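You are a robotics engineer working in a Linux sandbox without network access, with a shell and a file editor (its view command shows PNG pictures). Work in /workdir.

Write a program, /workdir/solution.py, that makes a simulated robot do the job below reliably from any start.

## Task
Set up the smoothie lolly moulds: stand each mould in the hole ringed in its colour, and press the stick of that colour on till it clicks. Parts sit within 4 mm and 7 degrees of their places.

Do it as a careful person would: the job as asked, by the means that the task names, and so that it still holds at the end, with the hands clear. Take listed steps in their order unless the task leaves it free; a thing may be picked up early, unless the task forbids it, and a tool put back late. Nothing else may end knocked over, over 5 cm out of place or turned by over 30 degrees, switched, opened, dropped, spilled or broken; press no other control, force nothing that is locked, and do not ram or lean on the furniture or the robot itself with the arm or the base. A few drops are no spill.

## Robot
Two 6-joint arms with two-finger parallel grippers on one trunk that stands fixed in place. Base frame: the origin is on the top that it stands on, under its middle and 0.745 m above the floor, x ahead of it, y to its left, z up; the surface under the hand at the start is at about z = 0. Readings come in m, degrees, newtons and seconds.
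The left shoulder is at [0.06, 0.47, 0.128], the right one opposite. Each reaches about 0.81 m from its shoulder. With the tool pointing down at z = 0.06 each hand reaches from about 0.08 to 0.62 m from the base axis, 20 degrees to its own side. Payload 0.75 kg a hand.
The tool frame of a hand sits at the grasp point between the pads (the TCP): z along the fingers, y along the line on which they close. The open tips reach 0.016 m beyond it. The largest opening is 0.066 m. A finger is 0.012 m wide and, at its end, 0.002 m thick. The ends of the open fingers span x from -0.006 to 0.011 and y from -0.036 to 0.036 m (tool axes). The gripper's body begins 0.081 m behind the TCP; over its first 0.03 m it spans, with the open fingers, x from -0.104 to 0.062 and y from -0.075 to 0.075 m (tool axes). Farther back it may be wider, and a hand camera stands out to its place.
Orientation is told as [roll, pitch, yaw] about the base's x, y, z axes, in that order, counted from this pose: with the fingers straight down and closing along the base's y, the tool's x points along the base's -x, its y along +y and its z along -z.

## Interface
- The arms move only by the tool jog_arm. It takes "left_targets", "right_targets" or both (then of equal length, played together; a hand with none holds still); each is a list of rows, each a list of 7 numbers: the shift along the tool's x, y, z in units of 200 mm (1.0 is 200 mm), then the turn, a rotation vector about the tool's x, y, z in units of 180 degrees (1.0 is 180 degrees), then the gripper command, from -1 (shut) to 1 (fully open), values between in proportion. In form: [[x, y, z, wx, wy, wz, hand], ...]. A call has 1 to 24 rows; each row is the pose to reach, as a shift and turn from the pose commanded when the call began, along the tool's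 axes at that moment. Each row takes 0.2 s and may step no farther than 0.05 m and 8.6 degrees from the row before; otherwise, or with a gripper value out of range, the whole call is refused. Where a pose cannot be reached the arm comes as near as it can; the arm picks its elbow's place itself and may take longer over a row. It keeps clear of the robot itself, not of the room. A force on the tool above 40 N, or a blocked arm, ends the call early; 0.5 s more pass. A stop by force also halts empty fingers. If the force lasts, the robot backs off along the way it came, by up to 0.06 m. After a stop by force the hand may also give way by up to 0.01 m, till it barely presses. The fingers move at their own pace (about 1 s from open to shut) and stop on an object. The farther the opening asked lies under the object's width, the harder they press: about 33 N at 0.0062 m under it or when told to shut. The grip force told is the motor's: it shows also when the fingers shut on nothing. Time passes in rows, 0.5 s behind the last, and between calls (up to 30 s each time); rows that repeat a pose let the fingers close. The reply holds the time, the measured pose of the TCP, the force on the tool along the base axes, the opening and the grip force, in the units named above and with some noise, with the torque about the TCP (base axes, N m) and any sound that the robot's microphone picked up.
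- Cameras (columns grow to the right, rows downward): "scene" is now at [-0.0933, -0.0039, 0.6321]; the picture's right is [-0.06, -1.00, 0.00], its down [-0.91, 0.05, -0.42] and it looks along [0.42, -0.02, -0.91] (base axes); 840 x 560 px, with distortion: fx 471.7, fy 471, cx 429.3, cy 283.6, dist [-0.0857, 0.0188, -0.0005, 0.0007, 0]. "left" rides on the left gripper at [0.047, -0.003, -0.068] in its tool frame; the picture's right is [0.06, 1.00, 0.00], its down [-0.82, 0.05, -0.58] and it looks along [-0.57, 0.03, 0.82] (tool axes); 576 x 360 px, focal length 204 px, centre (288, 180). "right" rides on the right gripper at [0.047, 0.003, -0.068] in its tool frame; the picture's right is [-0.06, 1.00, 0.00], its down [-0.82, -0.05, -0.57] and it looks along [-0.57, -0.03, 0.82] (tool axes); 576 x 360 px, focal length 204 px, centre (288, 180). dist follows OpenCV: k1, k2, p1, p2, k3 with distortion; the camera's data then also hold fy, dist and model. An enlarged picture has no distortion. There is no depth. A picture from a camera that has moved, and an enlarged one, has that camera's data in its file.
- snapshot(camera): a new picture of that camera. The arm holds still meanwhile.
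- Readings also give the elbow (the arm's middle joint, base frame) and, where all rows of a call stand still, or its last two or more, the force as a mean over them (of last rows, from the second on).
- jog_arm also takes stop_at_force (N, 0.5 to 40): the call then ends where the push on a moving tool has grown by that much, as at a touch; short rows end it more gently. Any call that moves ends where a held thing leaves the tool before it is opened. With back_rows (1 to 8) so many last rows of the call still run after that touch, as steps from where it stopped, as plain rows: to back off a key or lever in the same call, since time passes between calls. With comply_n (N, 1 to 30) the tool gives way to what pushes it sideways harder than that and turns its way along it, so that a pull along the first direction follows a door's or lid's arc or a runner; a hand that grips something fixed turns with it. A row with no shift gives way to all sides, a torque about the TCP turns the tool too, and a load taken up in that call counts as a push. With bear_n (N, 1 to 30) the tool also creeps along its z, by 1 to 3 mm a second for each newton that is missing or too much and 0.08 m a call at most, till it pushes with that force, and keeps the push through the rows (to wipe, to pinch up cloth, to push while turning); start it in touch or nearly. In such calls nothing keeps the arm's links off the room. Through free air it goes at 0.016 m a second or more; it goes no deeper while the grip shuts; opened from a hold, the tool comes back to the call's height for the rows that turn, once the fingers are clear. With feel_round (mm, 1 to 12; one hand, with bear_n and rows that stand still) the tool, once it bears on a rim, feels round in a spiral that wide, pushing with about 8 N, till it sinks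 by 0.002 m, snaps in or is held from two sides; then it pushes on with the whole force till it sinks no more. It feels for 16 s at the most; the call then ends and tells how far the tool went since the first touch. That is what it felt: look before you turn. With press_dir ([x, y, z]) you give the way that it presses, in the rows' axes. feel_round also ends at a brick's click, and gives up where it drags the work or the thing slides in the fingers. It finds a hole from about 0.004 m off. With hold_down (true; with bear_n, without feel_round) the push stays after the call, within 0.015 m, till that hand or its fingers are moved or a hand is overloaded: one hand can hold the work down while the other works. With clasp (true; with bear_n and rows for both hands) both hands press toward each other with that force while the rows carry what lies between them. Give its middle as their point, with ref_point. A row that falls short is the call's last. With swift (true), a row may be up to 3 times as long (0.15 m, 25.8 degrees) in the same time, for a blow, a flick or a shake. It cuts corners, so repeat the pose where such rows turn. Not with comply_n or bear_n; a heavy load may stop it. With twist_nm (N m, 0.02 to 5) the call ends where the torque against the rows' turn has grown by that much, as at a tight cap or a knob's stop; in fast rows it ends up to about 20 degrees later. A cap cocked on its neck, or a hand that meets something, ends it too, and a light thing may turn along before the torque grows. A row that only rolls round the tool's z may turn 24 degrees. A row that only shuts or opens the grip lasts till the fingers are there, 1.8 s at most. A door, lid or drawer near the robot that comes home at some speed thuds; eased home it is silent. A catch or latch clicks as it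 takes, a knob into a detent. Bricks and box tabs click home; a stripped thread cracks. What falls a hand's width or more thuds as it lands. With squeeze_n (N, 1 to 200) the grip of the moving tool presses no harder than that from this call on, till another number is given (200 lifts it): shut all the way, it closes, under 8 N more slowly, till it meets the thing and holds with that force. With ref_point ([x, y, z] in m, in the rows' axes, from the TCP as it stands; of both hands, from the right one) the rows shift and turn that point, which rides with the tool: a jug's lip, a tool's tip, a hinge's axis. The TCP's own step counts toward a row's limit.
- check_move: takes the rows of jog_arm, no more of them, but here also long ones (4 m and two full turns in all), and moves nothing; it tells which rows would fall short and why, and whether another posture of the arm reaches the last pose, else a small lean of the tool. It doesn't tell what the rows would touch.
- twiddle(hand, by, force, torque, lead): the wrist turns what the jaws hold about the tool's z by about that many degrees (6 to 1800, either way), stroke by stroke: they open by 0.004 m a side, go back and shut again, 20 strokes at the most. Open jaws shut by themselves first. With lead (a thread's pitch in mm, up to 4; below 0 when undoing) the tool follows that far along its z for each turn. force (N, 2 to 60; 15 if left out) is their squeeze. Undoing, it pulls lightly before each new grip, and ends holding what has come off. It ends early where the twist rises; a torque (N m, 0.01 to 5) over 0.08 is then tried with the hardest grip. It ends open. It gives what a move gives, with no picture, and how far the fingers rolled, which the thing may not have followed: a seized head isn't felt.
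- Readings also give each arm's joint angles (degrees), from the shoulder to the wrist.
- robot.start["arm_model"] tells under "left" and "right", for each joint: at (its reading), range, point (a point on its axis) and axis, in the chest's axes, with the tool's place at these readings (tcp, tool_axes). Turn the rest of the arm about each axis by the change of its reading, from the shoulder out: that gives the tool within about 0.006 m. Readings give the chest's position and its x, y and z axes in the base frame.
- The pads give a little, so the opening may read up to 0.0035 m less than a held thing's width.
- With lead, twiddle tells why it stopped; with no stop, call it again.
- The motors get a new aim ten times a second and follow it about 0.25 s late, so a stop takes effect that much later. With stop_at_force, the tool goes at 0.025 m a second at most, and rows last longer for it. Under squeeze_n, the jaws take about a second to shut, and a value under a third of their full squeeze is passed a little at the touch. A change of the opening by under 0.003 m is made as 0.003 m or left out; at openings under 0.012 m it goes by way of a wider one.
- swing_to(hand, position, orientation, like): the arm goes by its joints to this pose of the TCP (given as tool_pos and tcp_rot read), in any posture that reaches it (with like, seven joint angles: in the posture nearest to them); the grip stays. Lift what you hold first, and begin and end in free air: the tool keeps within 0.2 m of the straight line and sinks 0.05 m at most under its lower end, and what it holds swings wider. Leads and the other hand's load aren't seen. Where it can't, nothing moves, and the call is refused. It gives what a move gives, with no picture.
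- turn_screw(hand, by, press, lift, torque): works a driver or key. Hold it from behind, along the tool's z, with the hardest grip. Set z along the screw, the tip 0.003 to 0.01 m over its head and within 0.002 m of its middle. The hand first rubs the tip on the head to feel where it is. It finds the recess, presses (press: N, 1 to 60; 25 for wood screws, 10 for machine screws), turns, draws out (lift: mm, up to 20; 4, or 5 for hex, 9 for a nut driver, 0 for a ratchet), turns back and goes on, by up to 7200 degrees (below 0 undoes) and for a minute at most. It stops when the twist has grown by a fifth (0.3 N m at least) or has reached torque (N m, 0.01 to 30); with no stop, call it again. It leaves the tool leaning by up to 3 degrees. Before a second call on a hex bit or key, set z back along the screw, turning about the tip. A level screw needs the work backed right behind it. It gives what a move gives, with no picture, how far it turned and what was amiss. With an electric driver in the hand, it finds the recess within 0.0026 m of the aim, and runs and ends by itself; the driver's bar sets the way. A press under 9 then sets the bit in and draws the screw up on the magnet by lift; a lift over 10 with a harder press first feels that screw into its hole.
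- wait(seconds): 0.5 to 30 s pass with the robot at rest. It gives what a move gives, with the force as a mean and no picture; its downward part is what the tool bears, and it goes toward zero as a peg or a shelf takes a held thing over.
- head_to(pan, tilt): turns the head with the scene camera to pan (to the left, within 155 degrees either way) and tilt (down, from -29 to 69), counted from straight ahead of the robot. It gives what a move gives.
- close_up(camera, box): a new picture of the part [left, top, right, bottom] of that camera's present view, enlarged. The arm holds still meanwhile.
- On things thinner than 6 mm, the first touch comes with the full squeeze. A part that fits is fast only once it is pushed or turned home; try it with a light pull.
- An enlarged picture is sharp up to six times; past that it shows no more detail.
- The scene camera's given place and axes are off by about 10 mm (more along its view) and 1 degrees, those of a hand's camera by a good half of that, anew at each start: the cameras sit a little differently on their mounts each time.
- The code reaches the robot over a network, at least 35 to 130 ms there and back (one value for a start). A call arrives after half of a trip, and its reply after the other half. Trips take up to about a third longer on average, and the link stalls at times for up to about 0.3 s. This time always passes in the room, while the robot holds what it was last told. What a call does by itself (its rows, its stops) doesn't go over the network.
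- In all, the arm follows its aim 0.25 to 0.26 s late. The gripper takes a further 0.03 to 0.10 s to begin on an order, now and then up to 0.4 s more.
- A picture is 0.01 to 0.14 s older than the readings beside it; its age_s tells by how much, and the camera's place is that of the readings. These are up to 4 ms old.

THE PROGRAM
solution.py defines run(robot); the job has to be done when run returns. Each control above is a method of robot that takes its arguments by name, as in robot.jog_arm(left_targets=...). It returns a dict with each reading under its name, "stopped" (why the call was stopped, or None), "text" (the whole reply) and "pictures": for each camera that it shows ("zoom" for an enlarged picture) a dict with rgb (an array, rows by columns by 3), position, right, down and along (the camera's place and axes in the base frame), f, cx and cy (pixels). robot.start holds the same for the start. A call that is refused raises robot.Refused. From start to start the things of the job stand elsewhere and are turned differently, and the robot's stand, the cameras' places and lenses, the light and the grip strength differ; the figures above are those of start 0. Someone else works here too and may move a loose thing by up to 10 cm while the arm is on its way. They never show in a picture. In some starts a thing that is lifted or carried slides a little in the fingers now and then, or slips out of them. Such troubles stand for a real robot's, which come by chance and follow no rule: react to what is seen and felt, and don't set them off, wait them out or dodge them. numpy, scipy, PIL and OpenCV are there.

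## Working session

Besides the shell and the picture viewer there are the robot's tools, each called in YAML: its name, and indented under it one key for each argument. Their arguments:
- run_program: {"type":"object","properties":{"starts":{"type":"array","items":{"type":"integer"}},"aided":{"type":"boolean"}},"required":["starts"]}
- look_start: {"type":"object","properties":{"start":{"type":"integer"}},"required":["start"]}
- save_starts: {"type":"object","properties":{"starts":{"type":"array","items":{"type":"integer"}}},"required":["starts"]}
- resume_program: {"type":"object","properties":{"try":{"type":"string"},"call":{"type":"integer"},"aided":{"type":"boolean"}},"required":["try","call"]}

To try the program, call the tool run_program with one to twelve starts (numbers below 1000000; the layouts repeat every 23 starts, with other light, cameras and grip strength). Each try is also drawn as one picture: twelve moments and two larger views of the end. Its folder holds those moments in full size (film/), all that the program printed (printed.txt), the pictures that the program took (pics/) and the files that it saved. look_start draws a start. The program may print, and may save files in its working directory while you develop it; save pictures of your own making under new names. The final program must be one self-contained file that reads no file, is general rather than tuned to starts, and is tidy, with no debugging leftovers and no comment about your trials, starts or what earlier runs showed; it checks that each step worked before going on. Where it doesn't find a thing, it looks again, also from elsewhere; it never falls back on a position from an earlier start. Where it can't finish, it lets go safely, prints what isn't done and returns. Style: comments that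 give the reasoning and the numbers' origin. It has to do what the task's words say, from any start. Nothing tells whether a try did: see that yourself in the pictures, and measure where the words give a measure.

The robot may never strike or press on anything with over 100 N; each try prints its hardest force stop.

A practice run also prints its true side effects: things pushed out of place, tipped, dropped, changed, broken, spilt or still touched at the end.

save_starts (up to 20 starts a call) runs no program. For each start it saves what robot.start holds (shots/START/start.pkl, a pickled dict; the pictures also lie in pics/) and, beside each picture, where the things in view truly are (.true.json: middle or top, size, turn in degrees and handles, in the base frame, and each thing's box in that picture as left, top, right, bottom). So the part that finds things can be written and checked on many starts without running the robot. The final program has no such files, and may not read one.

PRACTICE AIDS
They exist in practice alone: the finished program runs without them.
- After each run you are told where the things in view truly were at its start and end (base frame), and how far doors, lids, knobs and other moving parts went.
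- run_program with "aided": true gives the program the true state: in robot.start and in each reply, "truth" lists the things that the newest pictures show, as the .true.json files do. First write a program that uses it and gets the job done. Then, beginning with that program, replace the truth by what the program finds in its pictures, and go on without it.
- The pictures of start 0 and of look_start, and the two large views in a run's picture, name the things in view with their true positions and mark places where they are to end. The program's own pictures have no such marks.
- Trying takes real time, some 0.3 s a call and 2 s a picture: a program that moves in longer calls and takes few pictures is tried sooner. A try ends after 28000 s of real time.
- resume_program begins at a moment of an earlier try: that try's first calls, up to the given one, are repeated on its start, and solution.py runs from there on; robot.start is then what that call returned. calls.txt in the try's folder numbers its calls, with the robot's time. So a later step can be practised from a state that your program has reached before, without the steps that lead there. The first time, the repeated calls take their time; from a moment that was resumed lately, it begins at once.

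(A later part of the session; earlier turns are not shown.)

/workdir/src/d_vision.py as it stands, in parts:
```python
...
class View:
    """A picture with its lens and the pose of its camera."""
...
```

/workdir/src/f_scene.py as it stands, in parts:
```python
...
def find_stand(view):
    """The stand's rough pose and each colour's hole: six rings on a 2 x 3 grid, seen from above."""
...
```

```bash
cd /workdir && cat src/c_kin.py src/d_vision.py
```

```text
# --------------------------------------------------------------------------
# The arm's geometry, from robot.start["arm_model"].
# --------------------------------------------------------------------------

def angle_about(axis, a, b):
    """The turn about the axis, in degrees, that takes a to the side of b."""
    sine = (axis[0] * (a[1] * b[2] - a[2] * b[1]) + axis[1] * (a[2] * b[0] - a[0] * b[2])
            + axis[2] * (a[0] * b[1] - a[1] * b[0]))
    return math.degrees(math.atan2(sine, a @ b - (a @ axis) * (b @ axis)))


class Chain:
    """Forward and inverse kinematics of one arm, in degrees."""

    def __init__(self, model, chest):
        self.used = [i for i, axis in enumerate(model["axis"]) if np.linalg.norm(axis) > 0.5]
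        self.at = np.array(model["at"])[self.used]
        self.limits = np.array(model["range"])[self.used]
        self.points = apply(chest, np.array(model["point"])[self.used])
        self.axes = np.array([chest[:3, :3] @ unit(model["axis"][i]) for i in self.used])
        u, _, v = np.linalg.svd(np.array(model["tool_axes"]).T)
        self.tool = chest @ frame(u @ v, model["tcp"])

    def turned(self, joint, degrees):
        return turn(self.axes[joint] * math.radians(degrees))

    def forward(self, joints):
        """The tool's pose, and each joint's point and axis."""
        pose = np.eye(4)
        points, axes = np.empty((6, 3)), np.empty((6, 3))
        for i, change in enumerate(joints - self.at):
            points[i], axes[i] = apply(pose, self.points[i]), pose[:3, :3] @ self.axes[i]
            rot = self.turned(i, change)
            pose = pose @ frame(rot, self.points[i] - rot @ self.points[i])
        return pose @ self.tool, points, axes

    def pose(self, joints):
        return self.forward(joints)[0]

    def solve(self, target, near):
        """The elbow-up joints for a pose, with the wrist nearest to the given one; None if out of reach.

        The last three axes meet in the wrist, so its place fixes the first three joints.
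        """
        shoulder, elbow, wrist = self.points[[1, 2, 4]]
        motion = target @ inverse(self.tool)
        goal = apply(motion, wrist) - shoulder
        upper, fore = elbow - shoulder, wrist - elbow
        cosine = (goal @ goal - upper @ upper - fore @ fore) / (2 * math.sqrt((upper @ upper) * (fore @ fore)))
        if abs(cosine) >= 1:
            return None
        bend = angle_about(self.axes[2], upper, fore)
        waist = angle_about(self.axes[0], wrist - shoulder, goal)
        fold = math.copysign(math.degrees(math.acos(cosine)), bend) - bend
        first, third = self.turned(0, waist), self.turned(2, fold)
        lift = angle_about(self.axes[1], upper + third @ fore, first.T @ goal)
        rest = (first @ self.turned(1, lift) @ third).T @ motion[:3, :3]
        roll_axis, pitch_axis, spin_axis = self.axes[3:]
        pointing = rest @ spin_axis
        options = []
        for sign in (1, -1):
            pitch = sign * angle_between(roll_axis, pointing) - angle_about(pitch_axis, roll_axis, spin_axis)
            fifth = self.turned(4, pitch)
            roll = angle_about(roll_axis, fifth @ spin_axis, pointing)
            spin = angle_about(spin_axis, pitch_axis, (self.turned(3, roll) @ fifth).T @ rest @ pitch_axis)
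            joints = (self.at + [waist, lift, fold, roll, pitch, spin] + 180) % 360 - 180
            options.append(joints)
        return min(options, key=lambda joints: np.abs(joints - near)[3:].sum())


# --------------------------------------------------------------------------
# Seeing: a thing's known outline is laid over a picture and moved until it
# lies on the colour edges. That gives its pose without any depth picture.
# --------------------------------------------------------------------------

# Each plastic lies on one ray in the plane of log colour ratios, whatever the
# shading. Per colour: the ray's angle, how sharply it is told from its
# neighbours, and the chroma at which it counts not at all and in full. Orange
# shares its ray with wood and differs by chroma alone.
PLASTICS = {
    "purple": (305, 0.8, 0.05, 0.30),
    "blue": (236, 1.2, 0.12, 0.45),
    "green": (142, 0.8, 0.05, 0.35),
    "yellow": (84, 3.0, 0.20, 0.75),
    "orange": (64, 3.0, 0.55, 1.00),
    "red": (33, 2.0, 0.15, 0.65),
}
COLOURS = list(PLASTICS)  # the order in which the leaflet lists them
TINTS = dict(PLASTICS, dark=(0, 0, 0.15, 0.4), paper=(0, 0, 0.1, 0.35))


def tintness(rgb, tint):
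    """How far each pixel lies along a plastic's ray, or how "dark" or like "paper" it is."""
    log = np.log(rgb + 8)
    if tint == "dark":
        return 0.4 * (5.2 - log.max(axis=-1))
    a = (log[..., 0] - log[..., 1]) * 0.7071
    b = (log[..., 0] + log[..., 1] - 2 * log[..., 2]) * 0.4082
    if tint == "paper":
        return 0.6 - np.hypot(a, b) - np.maximum(4.6 - log[..., 1], 0)
    angle, sharp = TINTS[tint][:2]
    cos, sin = math.cos(math.radians(angle)), math.sin(math.radians(angle))
    along, across = a * cos + b * sin, np.abs(b * cos - a * sin)
    return along - sharp * np.maximum(across - 0.07 * np.abs(along) - 0.02, 0)


def likeness(value, tint):
    """A tintness as a share from 0 (not that tint) to 1 (surely)."""
    none, full = TINTS[tint][2:]
    return np.clip((value - none) / (full - none), 0, 1)


class View:
    """A picture with its lens and the pose of its camera."""

    def __init__(self, picture):
        self.rgb = cv2.GaussianBlur(picture["rgb"].astype(np.float32), (0, 0), 0.8)
        self.height, self.width = self.rgb.shape[:2]
        self.focal = np.array([picture["f"], picture.get("fy", picture["f"])])
        # cx, cy count from the picture's corner, array indices from a pixel's middle.
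        self.centre = np.array([picture["cx"], picture["cy"]]) - 0.5
        self.dist = picture.get("dist")
        u, _, v = np.linalg.svd(np.array([picture["right"], picture["down"], picture["along"]]).T)
        self.told = frame(u @ v, picture["position"])
        self.pose = self.told
        self.blinds = []  # convex polygons of the picture that the fingers cover
        self.maps = {}

    def project(self, points):
        local = (points - self.pose[:3, 3]) @ self.pose[:3, :3]
        flat = local[..., :2] / np.maximum(local[..., 2:], 0.004)
        if self.dist is not None:
            k1, k2, p1, p2, k3 = self.dist
            x, y = np.moveaxis(np.clip(flat, -2, 2), -1, 0)
            r = x * x + y * y
            gain = 1 + r * (k1 + r * (k2 + r * k3))
            flat = np.stack([x * gain + 2 * p1 * x * y + p2 * (r + 2 * x * x),
                             y * gain + 2 * p2 * x * y + p1 * (r + 2 * y * y)], -1)
        return flat * self.focal + self.centre

    def point_at(self, pixel, height):
        """Where the ray through a pixel meets the level plane at that height."""
        flat = (np.asarray(pixel, float) - self.centre) / self.focal
        if self.dist is not None:
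            flat = cv2.undistortPoints(flat.reshape(1, 1, 2), np.eye(3), np.array(self.dist))[0, 0]
        ray = self.pose[:3, :3] @ np.r_[flat, 1.0]
        return self.pose[:3, 3] + ray * (height - self.pose[2, 3]) / min(ray[2], -0.05)

    def shows(self, pixels):
        seen = ((pixels > 3) & (pixels < [self.width - 4, self.height - 4])).all(axis=-1)
        for blind in self.blinds:
            seen &= ~within(blind, pixels, 4.0)
        return seen

    def map(self, tint):
        if tint not in self.maps:
            self.maps[tint] = cv2.GaussianBlur(likeness(tintness(self.rgb, tint), tint), (0, 0), 1.0)
        return self.maps[tint]

    def sample(self, tint, pixels):
        index = np.rint(pixels).astype(int)
        return self.map(tint)[np.clip(index[..., 1], 0, self.height - 1),
                              np.clip(index[..., 0], 0, self.width - 1)]


def hull_of(pixels):
    return cv2.convexHull(pixels.astype(np.float32), returnPoints=False).ravel()


def sides_of(polygon):
    """Lengths and outward normals of a convex polygon's sides."""
    sides = np.roll(polygon, -1, axis=0) - polygon
    lengths = np.maximum(np.linalg.norm(sides, axis=1), 1e-9)
    return lengths, np.c_[sides[:, 1], -sides[:, 0]] / lengths[:, None]


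def within(polygon, pixels, margin=0.0):
    normals = sides_of(polygon)[1]
    return (pixels @ normals.T - (polygon * normals).sum(axis=1)).max(axis=-1) < margin


class Edge:
    """Points on one edge of a thing, with normals in the picture that point out of its tint.

    A shade edge has the tint on both sides and is darker where the normals point.
    """

    def __init__(self, points, normals, tint, shade=False):
        self.points, self.normals, self.tint, self.shade = points, normals, tint, shade

    def only(self, keep):
        return Edge(self.points[keep], self.normals[keep], self.tint, self.shade)


def rim_of(view, points, spacing):
    """Evenly spaced points round the outline of a convex piece, their normals, the outline."""
    pixels = view.project(points)
    order = hull_of(pixels)
    points, polygon = points[order], pixels[order]
    lengths, normals = sides_of(polygon)
    ends = np.cumsum(lengths)
    count = int(np.clip(ends[-1] / spacing, 8, 200))
    along = (np.arange(count) + 0.5) * ends[-1] / count
    side = np.searchsorted(ends, along)
    rest = ((ends[side] - along) / lengths[side])[:, None]
    return points[side] * rest + np.roll(points, -1, axis=0)[side] * (1 - rest), normals[side], polygon


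def silhouette(view, pose, pieces, tint, spacing=3.0):
    """The outer edge of a thing that is made of convex pieces."""
    rims = [rim_of(view, apply(pose, piece), spacing) for piece in pieces]
    all_points, all_normals = [], []
    for i, (points, normals, _) in enumerate(rims):
        beside = view.project(points) + 2 * normals
        keep = np.ones(len(points), bool)
        for j, other in enumerate(rims):
            if j != i:
                keep &= ~within(other[2], beside)
        all_points.append(points[keep])
        all_normals.append(normals[keep])
    return Edge(np.vstack(all_points), np.vstack(all_normals), tint)


def find_edge(view, edge, pixels, reach):
    """Along each normal: how far off the picture's edge lies, and how clear it is (0 to 1)."""
    steps = np.arange(-reach - 4, reach + 4.01, 0.5)
    grid = pixels[:, None] + edge.normals[:, None] * steps[:, None]
    along = (edge.normals[:, ::-1] * [1.2, -1.2])[:, None]
    rgb = sum(cv2.remap(view.rgb, (grid + side * along).astype(np.float32), None, cv2.INTER_LINEAR,
                        borderMode=cv2.BORDER_REPLICATE) for side in (-1, 0, 1)) / 3
    slope = np.zeros(rgb.shape[:2])
    slope[:, 1:-1] = np.linalg.norm(rgb[:, 2:] - rgb[:, :-2], axis=2)
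    value = cv2.blur(np.clip(tintness(rgb, edge.tint), -0.2, TINTS[edge.tint][3] + 0.1), (3, 1))
    inner, outer = np.roll(value, 5, axis=1), np.roll(value, -5, axis=1)
    if edge.shade:
        light = np.log(rgb.sum(axis=2) + 20)
        drop = np.clip((np.roll(light, 4, axis=1) - np.roll(light, -4, axis=1)) / 0.25, 0, 1) * np.clip(outer / 0.1, 0, 1)
    else:
        # Glossy sides mirror the grey board and keep little of their colour, so a small drop counts.
        drop = np.clip((inner - outer) / 0.15, 0, 1) * (1 - 0.5 * likeness(outer, edge.tint))
    drop *= np.clip(inner / 0.1, 0, 1) * (0.65 + 0.35 * likeness(inner, edge.tint))
    peak = (slope >= np.roll(slope, 1, axis=1)) & (slope > np.roll(slope, -1, axis=1)) & (np.abs(steps) <= reach)
    clear = peak * slope / (slope + 3) * drop
    best = np.clip(np.argmax(clear * np.exp(-0.5 * (steps / reach) ** 2), axis=1), 1, len(steps) - 2)
    row = np.arange(len(best))
    a, b, c = slope[row, best - 1], slope[row, best], slope[row, best + 1]
    offset = steps[best] + 0.25 * np.clip((a - c) / np.minimum(a - 2 * b + c, -1e-3), -1, 1)
    return offset, clear[row, best]


def visible_edges(view, thing, pose, others=()):
    """The thing's edges at that pose, without what is off the picture or behind others."""
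    edges = [edge.only(view.shows(view.project(edge.points))) for edge in thing.edges(view, pose)]
    edges = [edge for edge in edges if len(edge.points)]
    if others and edges:
        points = np.vstack([edge.points for edge in edges])
        towards = view.pose[:3, 3] - points
        length = np.linalg.norm(towards, axis=1, keepdims=True)
        # Things are at most 0.13 m tall, so only the last 0.16 m of a ray can be blocked.
        rays = points[:, None] + (towards * np.minimum(1, 0.16 / length))[:, None] * np.linspace(0.03, 1, 36)[:, None]
        free = room(rays.reshape(-1, 3), others, 0.002).reshape(len(points), -1).min(axis=1) > 0.0015
        parts = np.split(free, np.cumsum([len(edge.points) for edge in edges])[:-1])
        edges = [edge.only(part) for edge, part in zip(edges, parts) if part.any()]
    return edges


def slide_onto(view, thing, pose, others, reach):
    """Shifts the thing across the picture to where its outline has the best contrast."""
    grid = np.linspace(-reach, reach, 2 * int(min(reach / 1.5, 16)) + 1)
    shifts = np.stack(np.meshgrid(grid, grid), -1).reshape(-1, 1, 2)
    total, count = np.zeros(len(shifts)), 0
    for edge in visible_edges(view, thing, pose, others):
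        if not edge.shade:
            pixels, out = view.project(edge.points[::2]) + shifts, edge.normals[::2] * max(2.5, reach / 12)
            total += (view.sample(edge.tint, pixels - out) - view.sample(edge.tint, pixels + out)).sum(axis=1)
            count += len(out)
    best = np.argmax(total * (1 - 0.1 * (shifts[:, 0] ** 2).sum(axis=1) / reach ** 2))
    depth = (pose[:3, 3] - view.pose[:3, 3]) @ view.pose[:3, 2]
    return shifted(pose, view.pose[:3, :2] @ (shifts[best, 0] / view.focal) * depth), total[best] / max(count, 20)


class Fit:
    """A fitted pose, the share of the outline that lay on an edge, and how many points did."""

    def __init__(self, pose, quality, count, information):
        self.pose, self.quality, self.count, self.information = pose, quality, count, information

    def good(self, quality=0.5, count=30):
        return self.quality >= quality and self.count >= count


def fit(views, thing, prior, spread, others=(), start=None, reaches=(9, 6, 4, 3, 2, 2)):
    """Robust least squares of the outline on the pictures' edges.

    spread says how far the thing may be from the prior pose: tilt and yaw in
    degrees, level shift and height in metres. An edge point counts as good to
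    1.5 pixels only, as neighbours share their errors.
    """
    tilt, yaw, level, height = spread
    stiffness = 1 / np.r_[np.radians([tilt, tilt, yaw]), level, level, height] ** 2
    pose = prior if start is None else start
    for reach in reaches:
        rows, offsets, weights = [np.zeros((0, 6))], [np.zeros(0)], [np.zeros(0)]
        for view in views:
            for edge in visible_edges(view, thing, pose, others):
                pixels = view.project(edge.points)
                offset, weight = find_edge(view, edge, pixels, reach)
                moved = view.project(edge.points + 1e-5 * np.eye(3)[:, None])
                gradient = (((moved - pixels) * edge.normals).sum(axis=2) / 1e-5).T
                rows.append(np.c_[np.cross(edge.points - pose[:3, 3], gradient), gradient])
                offsets.append(offset)
                weights.append(weight)
        rows, offsets, weights = np.vstack(rows), np.concatenate(offsets), np.concatenate(weights)
        drift = np.r_[turn_vector(pose[:3, :3] @ prior[:3, :3].T), pose[:3, 3] - prior[:3, 3]]
        step = np.zeros(6)
        for scale in (0.6, 0.4, 0.25, 0.25):
            weight = weights / (1 + ((offsets - rows @ step) / (scale * reach)) ** 2) ** 2 / 1.5 ** 2
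            information = rows.T @ (rows * weight[:, None])
            step = np.linalg.solve(information + np.diag(stiffness), rows.T @ (weight * offsets) - stiffness * drift)
        pose = frame(turn(step[:3]) @ pose[:3, :3], pose[:3, 3] + step[3:])
    count = int(((weights > 0.2) & (np.abs(offsets - rows @ step) < 1.2)).sum())
    return Fit(pose, count / max(len(weights), 1), count, information)
```

```bash
cd /workdir && cat src/e_arm.py src/f_scene.py dev/load.py dev/t_scene.py
```

```text
# --------------------------------------------------------------------------
# Moving an arm whose joints stick and whose readings are off.
# --------------------------------------------------------------------------

POINTING_DOWN = np.diag([-1.0, 1.0, -1.0])
FULL_OPENING = 0.066
SHUT = 0.0


class Setback(Exception):
    """A step did not go as planned; the job goes on from a fresh look."""


def aimed(heading, lean=0.0):
    """A tool that points down, camera behind, leaning its fingers forward along the heading."""
    return yawed(heading) @ turn([0, -math.radians(lean), 0]) @ POINTING_DOWN


def small_motion(values):
    """A pose from three degrees and three millimetres."""
    return frame(turn(np.radians(values[:3])), np.asarray(values[3:]) / 1000)


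class Link:
    """The robot, and its newest readings."""

    def __init__(self, robot):
        self.robot, self.reading = robot, robot.start

    def call(self, name, **arguments):
        try:
            reply = getattr(self.robot, name)(**arguments)
        except self.robot.Refused as refusal:
            raise Setback(f"{name} was refused: {refusal}")
        if "left_tool_pos" in reply:
            self.reading = reply
        return reply

    def picture(self, camera, box=None):
        if box is None:
            return View(self.call("snapshot", camera=camera)["pictures"][camera])
        return View(self.call("close_up", camera=camera, box=[int(v) for v in box])["pictures"]["zoom"])


class Arm:
    """One arm. Poses given to it and told by it are true ones, once it is calibrated."""

    def __init__(self, link, side):
        start = link.robot.start
        self.link, self.side = link, side
        self.chain = Chain(start["arm_model"][side], frame(np.array(start["chest axes"]).T, start["chest position"]))
        self.shoulder = self.chain.points[1]
        self.told_mount = inverse(self.told_pose()) @ View(start["pictures"][side]).told
        self.mount = self.told_mount
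        self.set_errors(np.zeros(18))
        self.lag = np.zeros(6)  # how far each joint's aim lies beyond the joint
        self.aim_opening = self.opening
        self.held, self.hold = None, None  # the thing in the fingers and its pose in the tool's frame

    def set_errors(self, errors):
        """Six joint zeros, then how the arm's foot and how its hand sit off their told places."""
        self.errors, self.zeros = errors, errors[:6]
        self.foot = frame(None, self.shoulder) @ small_motion(errors[6:12]) @ frame(None, -self.shoulder)
        self.tip = small_motion(errors[12:])

    def told_pose(self):
        reading = self.link.reading
        rot = Rotation.from_euler("xyz", reading[self.side + "_tcp_rot"], degrees=True).as_matrix()
        return frame(rot @ POINTING_DOWN, reading[self.side + "_tool_pos"])

    @property
    def joints(self):
        """The joint readings, refined by the tool's pose, which is told more finely."""
        told = np.array(self.link.reading[self.side + "_joint angles"])[self.chain.used]
        fine = self.chain.solve(self.told_pose(), told)
        return fine if fine is not None and np.abs(fine - told).max() < 1.0 else told

    @property
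    def opening(self):
        return self.link.reading[self.side + "_width"]

    @property
    def pose(self):
        return self.pose_at(self.joints)

    def pose_at(self, joints):
        return self.foot @ self.chain.pose(joints + self.zeros) @ self.tip

    def solve(self, pose, near):
        """Joints for a pose, 3 degrees inside their ranges and with the elbow not stretched; or None."""
        joints = self.chain.solve(inverse(self.foot) @ pose @ inverse(self.tip), near)
        if joints is None:
            return None
        joints = joints - self.zeros
        limits = self.chain.limits
        inside = (joints > limits[:, 0] + 3).all() and (joints < limits[:, 1] - 3).all()
        return joints if inside and joints[2] > limits[2, 0] + 24 else None

    def look(self):
        """A picture from the hand, with the camera where it truly is and the fingers masked."""
        view = self.link.picture(self.side)
        pose = self.pose
        view.pose = pose @ self.mount
        for body in Fingers(self.opening).bodies:
            pixels = view.project(apply(pose, body))
            view.blinds.append(pixels[hull_of(pixels)])
        return view

    def slack(self, joints):
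        """How far each joint's aim must lead before friction lets go, in degrees.

        Four fifths of what slow back-and-forth moves measure, so that corrections
        never overshoot. The shoulder's friction grows with the arm's reach.
        """
        wrist = self.chain.forward(joints)[1][4] - self.shoulder
        return np.array([0.10, 0.1 + 1.3 * math.hypot(wrist[0], wrist[1]), 0.28, 0.08, 0.13, 0.08])

    def jog(self, poses, base, **options):
        """One call: told poses as rows that count from the pose now commanded."""
        grip = float(np.clip(2 * self.aim_opening / FULL_OPENING - 1, -1, 1))
        steps = [inverse(base) @ pose for pose in poses]
        rows = [np.r_[step[:3, 3] / 0.2, turn_vector(step[:3, :3]) / math.pi, grip].tolist() for step in steps]
        return self.link.call("jog_arm", **{self.side + "_targets": rows}, **options)

    def follow(self, path, **options):
        """Goes through a list of joint postures, leading each moving joint by its friction."""
        for first in range(0, len(path), 22):
            start, lead = self.joints, self.lag
            before, aims = start, []
            for joints in path[first:first + 22]:
                change = joints - before
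                lead = np.where(np.abs(change) > 0.02, np.sign(change) * self.slack(joints), lead)
                aims.append(joints + lead)
                before = joints
            poses = [self.chain.pose(aim) for aim in aims]
            reply = self.jog(poses + poses[-1:], self.chain.pose(start + self.lag), **options)
            now = self.joints
            slack = self.slack(now)
            pulled = (now - start) * np.sign(lead) > 0.15
            self.lag = np.where(pulled, lead, np.clip(aims[-1] - now, -slack, slack))
            if reply["stopped"]:
                self.lag = np.zeros(6)
                raise Setback(f"the {self.side} arm was stopped: {reply['stopped']}")
            if np.linalg.norm(self.chain.pose(now)[:3, 3] - self.chain.pose(before)[:3, 3]) > 0.035:
                raise Setback(f"the {self.side} arm fell short of its aim")
        return reply

    def line(self, start, joints, end, step):
        """Joint postures along a straight line between two poses, or None."""
        shift, spin = end[:3, 3] - start[:3, 3], turn_vector(end[:3, :3] @ start[:3, :3].T)
        count = int(max(np.linalg.norm(shift) / step, math.degrees(np.linalg.norm(spin)) / 5)) + 1
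        path = []
        for share in np.arange(1, count + 1) / count:
            after = self.solve(frame(turn(spin * share) @ start[:3, :3], start[:3, 3] + shift * share), joints)
            if after is None or np.abs(after - joints).max() > 30:
                return None
            path.append(after)
            joints = after
        return path

    def glide(self, pose, step=0.015, **options):
        path = self.line(self.pose, self.joints, pose, step)
        if path is None:
            raise Setback(f"the {self.side} arm cannot reach that way")
        return self.follow(path, **options)

    def settle(self, pose, point=(0, 0, 0), level=0.0006, height=0.0015, rounds=5):
        """Creeps up on a pose till the given point of the tool is that near its place."""
        for _ in range(rounds):
            joints, now = self.joints, self.pose
            miss = apply(pose, point) - apply(now, point)
            spin = turn_vector(pose[:3, :3] @ now[:3, :3].T)
            if math.hypot(miss[0], miss[1]) < level and abs(miss[2]) < height and np.linalg.norm(spin) < 0.02:
                break
            _, points, axes = self.chain.forward(joints)
            weights = 1 / np.r_[level, level, height, 0.015, 0.015, 0.015]
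            jacobian = np.r_[np.cross(axes, apply(now, point) - points).T, axes.T] * math.radians(1) * weights[:, None]
            wanted = np.r_[miss, spin] * weights
            # A joint that has to turn back through its friction lands less surely, so it is
            # left out of a small correction if the others can make up for it.
            step = np.linalg.solve(jacobian.T @ jacobian + 0.05 * np.eye(6), jacobian.T @ wanted)
            cost = 0.3 + 8 * np.abs(np.sign(step) * self.slack(joints) - self.lag) ** 2 / (0.05 + step ** 2)
            if np.linalg.norm(miss) < 0.005:
                step = np.linalg.solve(jacobian.T @ jacobian + np.diag(cost), jacobian.T @ wanted)
            step[np.abs(step) < 0.03] = 0
            count = int(max(np.linalg.norm(miss) / 0.015, np.abs(step).max() / 3)) + 1
            self.follow([joints + step * (i + 1) / count for i in range(count)])
        return apply(pose, point) - apply(self.pose, point)

    def grip(self, opening, rows=3, **options):
        self.aim_opening = opening
        return self.jog([np.eye(4)] * rows, np.eye(4), **options)

    def calibrate(self, sightings):
        """Fits the errors to (joints, true camera pose, information about it, its centre) sightings.

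        Priors: joint zeros 3 degrees (the readings are off by 2 to 6), the foot as
        much as the scene camera that fixed the world's frame, the hand very little.
        """
        spread = np.r_[[3.0] * 6, [0.7] * 3, [8.0] * 3, [0.4] * 3, [1.0] * 3]

        def misses(errors):
            self.set_errors(errors)
            parts = [errors / spread]
            for joints, camera, weight, centre in sightings:
                off = self.pose_at(joints) @ self.mount @ inverse(camera)
                parts.append(weight @ np.r_[turn_vector(off[:3, :3]), apply(off, centre) - centre])
            return np.concatenate(parts)

        result = least_squares(misses, self.errors, loss="soft_l1", f_scale=2.0, x_scale=spread)
        return np.abs(misses(result.x)[18:]).reshape(-1, 6).max(axis=1)


# --------------------------------------------------------------------------
# Where everything is, from the camera on the head.
# --------------------------------------------------------------------------

def heading_of(pose, axis=0):
    return math.degrees(math.atan2(pose[1, axis], pose[0, axis]))


def tilt_of(pose):
    return angle_between(pose[:3, 2], UP)


def find_stand(view):
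    """The stand's rough pose and each colour's hole: six rings on a 2 x 3 grid, seen from above."""
    cell = 0.003
    xs, ys = np.arange(0.0, 0.6, cell), np.arange(-0.45, 0.45, cell)
    plane = np.stack(np.meshgrid(xs, ys, [STAND_TOP], indexing="ij"), -1)[:, :, 0]
    pixels = view.project(plane)
    radius = np.hypot(*np.mgrid[-11:12, -11:12]) * cell
    band, outside = (radius > 0.019) & (radius < 0.0245), (radius > 0.028) & (radius < 0.033)
    inside = radius < 0.014
    kernel = band / band.sum() - outside / outside.sum() - 0.3 * inside / inside.sum()
    rings = np.array([cv2.filter2D(view.sample(colour, pixels) * view.shows(pixels), -1, kernel) for colour in COLOURS])
    rings = np.array([cv2.dilate(ring, np.ones((3, 3))) for ring in rings])
    grid = np.array([(i / 2, j, 0) for i in (-1, 1) for j in (-1, 0, 1)]) * HOLE_PITCH
    strongest, best = rings.max(axis=0), (-1.0, 0, (0, 0))
    for yaw in range(-90, 90, 3):
        steps = np.rint(grid @ yawed(yaw).T / cell).astype(int)
        total = sum(np.roll(strongest, -step[:2], (0, 1)) for step in steps)
        best = max(best, (total.max(), yaw, np.unravel_index(total.argmax(), total.shape)))
    _, yaw, (row, column) = best
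    steps = np.rint(grid @ yawed(yaw).T / cell).astype(int) + [row, column, 0]
    votes = rings[:, steps[:, 0] % len(xs), steps[:, 1] % len(ys)]
    colours, holes = linear_sum_assignment(-votes)
    if votes[colours, holes].min() < 0.1:
        return None
    return Stand(frame(yawed(yaw), plane[row, column]), {COLOURS[c]: grid[h] for c, h in zip(colours, holes)})


def levelling(stand_pose, camera):
    """The least move of the camera that makes the stand level at its true height."""
    tip = frame(None, camera) @ frame(swing(stand_pose[:3, 2], UP)) @ frame(None, -camera)
    ray = (tip @ stand_pose)[:3, 3] - camera
    return frame(None, ray * (STAND_TOP - (tip @ stand_pose)[2, 3]) / ray[2]) @ tip


class Scene:
    """The things' poses, in a base frame that is levelled on the stand."""

    def __init__(self, link, arms):
        self.link = link
        self.correction = np.eye(4)  # from the scene camera's told pose to its true one
        self.stand = self.board = self.leaflet = self.rack = None
        self.moulds = {colour: Mould(colour) for colour in COLOURS}
        self.sticks = {colour: Stick(colour) for colour in COLOURS}
        # The head's mast leans back from its foot at the origin; each arm stands on a plate and a turret.
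        self.robot_parts = [Post(frame(turn([0, -0.15, 0])), 0.04, 0.7), Post(np.eye(4), 0.06, 0.07)]
        for arm in arms:
            foot = frame(None, arm.shoulder * [1, 1, 0])
            self.robot_parts += [Post(foot, 0.115, 0.025), Post(foot, 0.075, 0.16)]

    def parts(self):
        return [part for part in [*self.moulds.values(), *self.sticks.values()] if part.pose is not None]

    def solids(self, but=()):
        things = [self.stand, self.board, self.leaflet, self.rack] + self.parts()
        return [thing for thing in things if thing is not None and thing not in but]

    def screens(self, thing):
        """What can hide a thing. The board never does, and the leaflet's face is flat."""
        return self.solids((thing, self.board))

    def picture(self, around=None, radius=0.09):
        """A picture from the head, enlarged round a point if one is given."""
        box = None
        if around is not None:
            middle = self.whole.project(np.asarray(around))
            half = radius * self.whole.focal[0] / np.linalg.norm(around - self.whole.pose[:3, 3]) * np.array([1.5, 1.0])
            size = np.array([self.whole.width, self.whole.height])
            half = np.minimum(half, size / 2 - 1)
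            middle = np.clip(middle, half + 1, size - half - 1)
            box = np.r_[middle - half, middle + half]
        view = self.link.picture("scene", box)
        view.pose = view.told @ self.correction
        if box is None:
            self.whole = view
        return view

    def level_on_stand(self, stand):
        """The rings give the camera's true tilt and height, which its mount leaves in doubt."""
        view = self.picture(stand.pose[:3, 3], 0.10)
        start = slide_onto(view, stand, stand.pose, (), 30)[0]
        found = fit([view], stand, stand.pose, (3, 5, 0.02, 0.03), start=start, reaches=(20, 14, 9, 6, 4, 3, 2, 2))
        if not found.good(0.5, 200):
            return False
        move = levelling(found.pose, view.pose[:3, 3])
        self.correction = inverse(view.told) @ move @ view.pose
        self.whole.pose = self.whole.told @ self.correction
        stand.pose = move @ found.pose
        self.stand = stand
        return True

    def find_sheets(self, view):
        """The board that the stand is on, and the leaflet that leans back behind it."""
        under = frame(self.stand.pose[:3, :3], self.stand.pose[:3, 3] * [1, 1, 0])
        lean = turn([0, math.radians(LEAFLET_LEAN), 0])
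        searches = (("board", board_at, [frame(None, (x, y, 0)) for x in (-0.03, 0.03) for y in (-0.12, -0.06, 0, 0.06, 0.12)]),
                    ("leaflet", leaflet_at, [frame(lean, (x, y, 0)) for x in (0.18, 0.22) for y in np.arange(-0.2, 0.21, 0.04)]))
        for name, make, offsets in searches:
            sheet, hiding = make(None), self.solids((self.board, self.leaflet))
            slid = sorted((slide_onto(view, sheet, under @ offset, hiding, 18) for offset in offsets), key=lambda s: -s[1])
            fits = [fit([view], sheet, self.dropped_to(view, pose, 0.0), (0.2, 4, 0.02, 0.0005), hiding,
                        reaches=(14, 10, 7, 5, 3, 2)) for pose, _ in slid[:3]]
            best = max(fits, key=lambda found: found.count)
            if best.good(0.3, 40):
                setattr(self, name, make(best.pose))
            elif getattr(self, name) is None:
                # Unseen, it is taken to fill all the room that was searched for it.
                sheet = make(under @ offsets[0] @ frame(None, (0, -offsets[0][1, 3], 0)))
                sheet.bounds[:, 1] += offsets[0][1, 3], offsets[-1][1, 3]
                setattr(self, name, sheet)

    @staticmethod
    def dropped_to(view, pose, height):
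        """The pose moved along its line of sight to that height."""
        camera = view.pose[:3, 3]
        return frame(pose[:3, :3], camera + (pose[:3, 3] - camera) * (height - camera[2]) / (pose[2, 3] - camera[2]))

    def over(self, block, point, margin=0.0):
        """Whether a point is above a level block's top, grown by the margin."""
        local = apply(inverse(block.pose), point)[:2]
        return (local > block.bounds[0, :2] - margin).all() and (local < block.bounds[1, :2] + margin).all()

    def can_rest(self, part, pose, ground):
        """Whether there is something at that height to bear the part."""
        point = apply(pose, part.middle)
        upright = tilt_of(pose) < 30
        on_stand = self.over(self.stand, point, 0.005)
        if upright and part.kind == "stick":
            return on_stand if ground != RACK_TOP else not on_stand and self.over(self.board, point)
        if ground == 0.0:
            return not self.over(self.board, point, -0.012) and room(point[None], [self.leaflet])[0] > 0.005
        if ground == BOARD_TOP:
            return self.over(self.board, point, 0.005) and (upright or not self.over(self.stand, point, -0.01))
        if ground == STAND_TOP:
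            return on_stand
        return ground == RACK_TOP and self.rack is not None and self.over(self.rack, point, 0.005)

    def refine(self, views, part, pose, level=0.008):
        """Fits a part that rests on something level, so that its tilt and height are known."""
        return fit(views, part, pose, (1.0, 12.0, level, 0.001), self.screens(part), reaches=(6, 4, 3, 2, 2))

    def search(self, view, part):
        """The best fit of a part in any way that it can rest, tried on each patch of its colour."""
        mask = view.map(part.colour) > 0.5
        if part.colour == "orange":  # wood has the same hue, but its patches are wide and faint
            strength = view.map("orange")
            mask = (strength > 0.5) & (strength - cv2.medianBlur((strength * 255).astype(np.uint8), 61) / 255 > 0.35)
        mask = cv2.morphologyEx(mask.astype(np.uint8), cv2.MORPH_CLOSE, np.ones((3, 3)))
        _, _, stats, middles = cv2.connectedComponentsWithStats(mask)
        patches = [i for i in 1 + np.argsort(-stats[1:, cv2.CC_STAT_AREA])[:14] if stats[i, cv2.CC_STAT_AREA] > 50]
        grounds = (0.0, BOARD_TOP, STAND_TOP, RACK_TOP, BOARD_TOP + MOULD_LENGTH - PLUG_DEPTH / 2)
        screens, guesses = self.screens(part), []
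        for middle in middles[patches]:
            for (tilt, height), ground in itertools.product(part.rests, grounds):
                for heading in range(0, 360, 30) if tilt else (heading_of(self.stand.pose),):
                    rot = yawed(heading) @ turn([0, math.radians(tilt), 0])
                    anchor = rot @ part.middle * (1.0 if tilt else 0.4)
                    pose = frame(rot, view.point_at(middle, ground + height + anchor[2]) - anchor)
                    if not self.can_rest(part, pose, ground):
                        if not tilt or heading == 0 and not self.can_rest(part, shifted(pose, anchor), ground):
                            break
                        continue
                    slid, contrast = slide_onto(view, part, pose, screens, 12)
                    guesses.append((contrast, ground, self.dropped_to(view, slid, pose[2, 3])))
        guesses.sort(key=lambda guess: -guess[0])
        fits = [(self.refine([view], part, pose), ground) for _, ground, pose in guesses[:10]]
        fits = [found for found, ground in fits if found.good(0.45, 14) and self.can_rest(part, found.pose, ground)]
        return max(fits, key=lambda found: self.merit(view, part, found), default=None)

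    def merit(self, view, part, found):
        """Outline that fits counts for a pose, outline that does not and a wrong colour within against it."""
        edge = visible_edges(view, part, found.pose, self.screens(part))[0]
        pixels = view.project(edge.points)
        inward = np.vstack([pixels + (pixels.mean(axis=0) - pixels) * share for share in (0.25, 0.5, 0.75)])
        return found.count * found.quality ** 2 * view.sample(part.colour, inward).mean()

    def find_rack(self):
        """The rack reaches a little beyond the sticks that hang in it."""
        points = [stick.pose[:3, 3] for stick in self.sticks.values()
                  if stick.pose is not None and tilt_of(stick.pose) < 20 and not self.over(self.stand, stick.pose[:3, 3])]
        if self.rack is None and len(points) >= 4:
            local = apply(inverse(self.board.pose), np.array(points))
            self.rack = Block(self.board.pose, np.r_[local.min(axis=0)[:2] - RACK_MARGIN, 0],
                              np.r_[local.max(axis=0)[:2] + RACK_MARGIN, RACK_TOP])
import glob,pickle,json,sys,time
def _load(g,upto='z'):
    for f in sorted(glob.glob('/workdir/src/*.py')):
        if f.split('/')[-1][0]<=upto: exec(compile(open(f).read(),f,'exec'),g)
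_load(globals())
np.set_printoptions(suppress=True,linewidth=170,precision=2)
def rpose(r,h): return frame(Rotation.from_euler('xyz',r[h+'_tcp_rot'],degrees=True).as_matrix()@np.diag([-1.,1,-1]),r[h+'_tool_pos'])
def draw(view,items,scale=1,others=()):
    im=cv2.resize(np.clip(view.rgb,0,255).astype(np.uint8)[:,:,::-1],None,fx=scale,fy=scale,interpolation=cv2.INTER_CUBIC).copy()
    for thing,pose in items:
        for e in visible_edges(view,thing,pose,[o for o in others if o is not thing]):
            px=view.project(e.points); off,w=find_edge(view,e,px,2)
            for p,o,ww in zip(px,off,w):
                c=(255,255,255) if ww>0.2 and abs(o)<1.2 else (0,0,0) if e.tint!='dark' else (0,0,255)
                cv2.circle(im,tuple(np.rint(((p+.5)*scale-.5)*8).astype(int).tolist()),6,c,-1,cv2.LINE_AA,3)
    for b in view.blinds: cv2.polylines(im,[np.clip((b+.5)*scale,-1e5,1e5).astype(np.int32)],True,(255,255,0),1)
    return im
from load import *
class FakeLink:
    def __init__(s,d): s.d=d
    def picture(s,cam,box=None): return View(s.d['pictures']['scene'])
class A:
    def __init__(s,y): s.shoulder=np.array([.06,y,.128])
def one(s,show=False):
    d=pickle.load(open(f'shots/{s}/start.pkl','rb')); T={t['name']:t for t in json.load(open(f'shots/{s}/pics/000_scene.true.json'))['things']}
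    t0=time.time(); sc=Scene(FakeLink(d),[A(.47),A(-.47)]); v=sc.picture(); st=find_stand(v)
    start=slide_onto(v,st,st.pose,(),8)[0]; f=fit([v],st,st.pose,(1,5,.02,.012),start=start)
    mv=levelling(f.pose,v.pose[:3,3]); v.pose=mv@v.pose; st.pose=mv@f.pose; sc.stand=st
    E=frame(None,T['lolly stand']['centre'][:2]+[.062])@inverse(st.pose)
    msg=f'{s} stand q{f.quality:.2f}'
    if list(st.holes['green'])!=[.034,.068,0] or list(st.holes['yellow'])!=[-.034,-.068,0]: msg+=' HOLES'
    sc.find_sheets(v)
    msg+=f" board {np.round((apply(E,sc.board.pose[:3,3])[:2]-T['grey drying board']['centre'][:2])*1000)}"
    if 'lolly leaflet' in T: msg+=f" leaf {np.round((apply(E,sc.leaflet.pose[:3,3]+.095*unit(sc.leaflet.pose[:3,0]*[1,1,0]))[:2]-T['lolly leaflet']['centre'][:2])*1000)} {heading_of(E@sc.leaflet.pose)-90-T['lolly leaflet']['yaw']:.0f} {sc.leaflet.bounds[1,1]:.2f}"
    errs=[];qs=[]
    for p in [*sc.sticks.values(),*sc.moulds.values()]:
        if p.kind=='mould': sc.find_rack()
        f=sc.search(v,p)
        if f is None: msg+=f' MISS {p.colour} {p.kind}'; continue
        p.pose=f.pose; t=T[f'{p.colour} lolly {p.kind}']; c=apply(E@f.pose,[0,0,-.043 if p.kind=='mould' else -.008])
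        e=(c-t['centre'])*1000; errs.append(np.linalg.norm(e)); qs.append(f.quality)
        if np.linalg.norm(e)>7 or abs(tilt_of(f.pose)-t['tilt'])>10: msg+=f' BAD {p.colour} {p.kind} {np.round(e)} tilt {tilt_of(f.pose):.0f}/{t["tilt"]} q{f.quality:.2f} n{f.count}'
        elif t['tilt']>10: msg+=f' [lying {heading_of(E@f.pose,2):.0f}/{t["yaw"]:.0f}]'
    print(msg,f'err {np.median(errs):.1f} qmin {min(qs):.2f} t {time.time()-t0:.1f}')
    if show: cv2.imwrite('dev/t.png',draw(v,[(p,p.pose) for p in sc.parts()+[sc.board,sc.leaflet]],2,sc.solids([sc.board])))
if __name__=='__main__':
    for s in (map(int,sys.argv[1:]) if len(sys.argv)>1 else range(40)): one(s,len(sys.argv)==2)
```

View /workdir/start0/pics/000_scene.png

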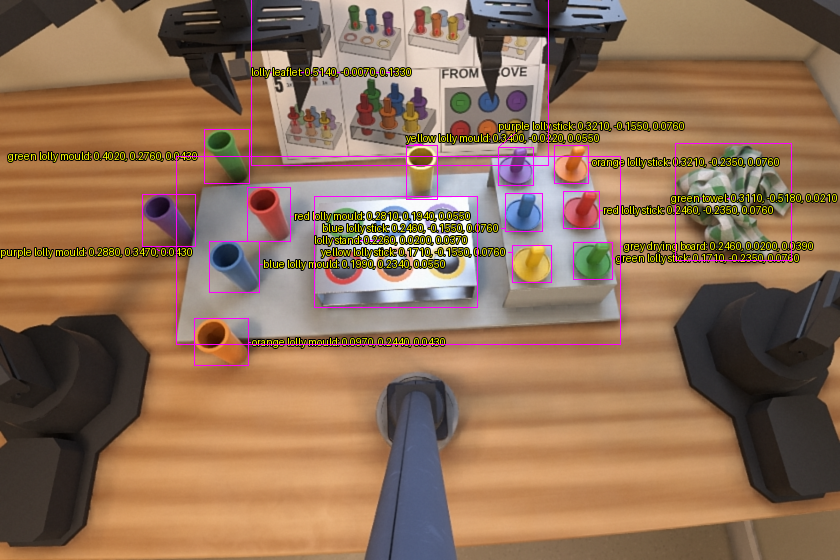

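```bash
cd /workdir && cat > dev/d1.py <<'E'
from load import *
d=pickle.load(open(f'shots/{sys.argv[1]}/start.pkl','rb'))
v=View(d['pictures']['scene'])
print(v.rgb.dtype, v.map('red').dtype, v.dist)
ims=[(v.map(c)*255).astype(np.uint8) for c in COLOURS]
im=np.vstack([np.hstack(ims[:2]),np.hstack(ims[2:4]),np.hstack(ims[4:])])
cv2.imwrite('dev/t.png',im)
print(find_stand(v))
E
python3 dev/d1.py 0
```

```text
float32 float32 [-0.09  0.02 -0.    0.    0.  ]
None
```

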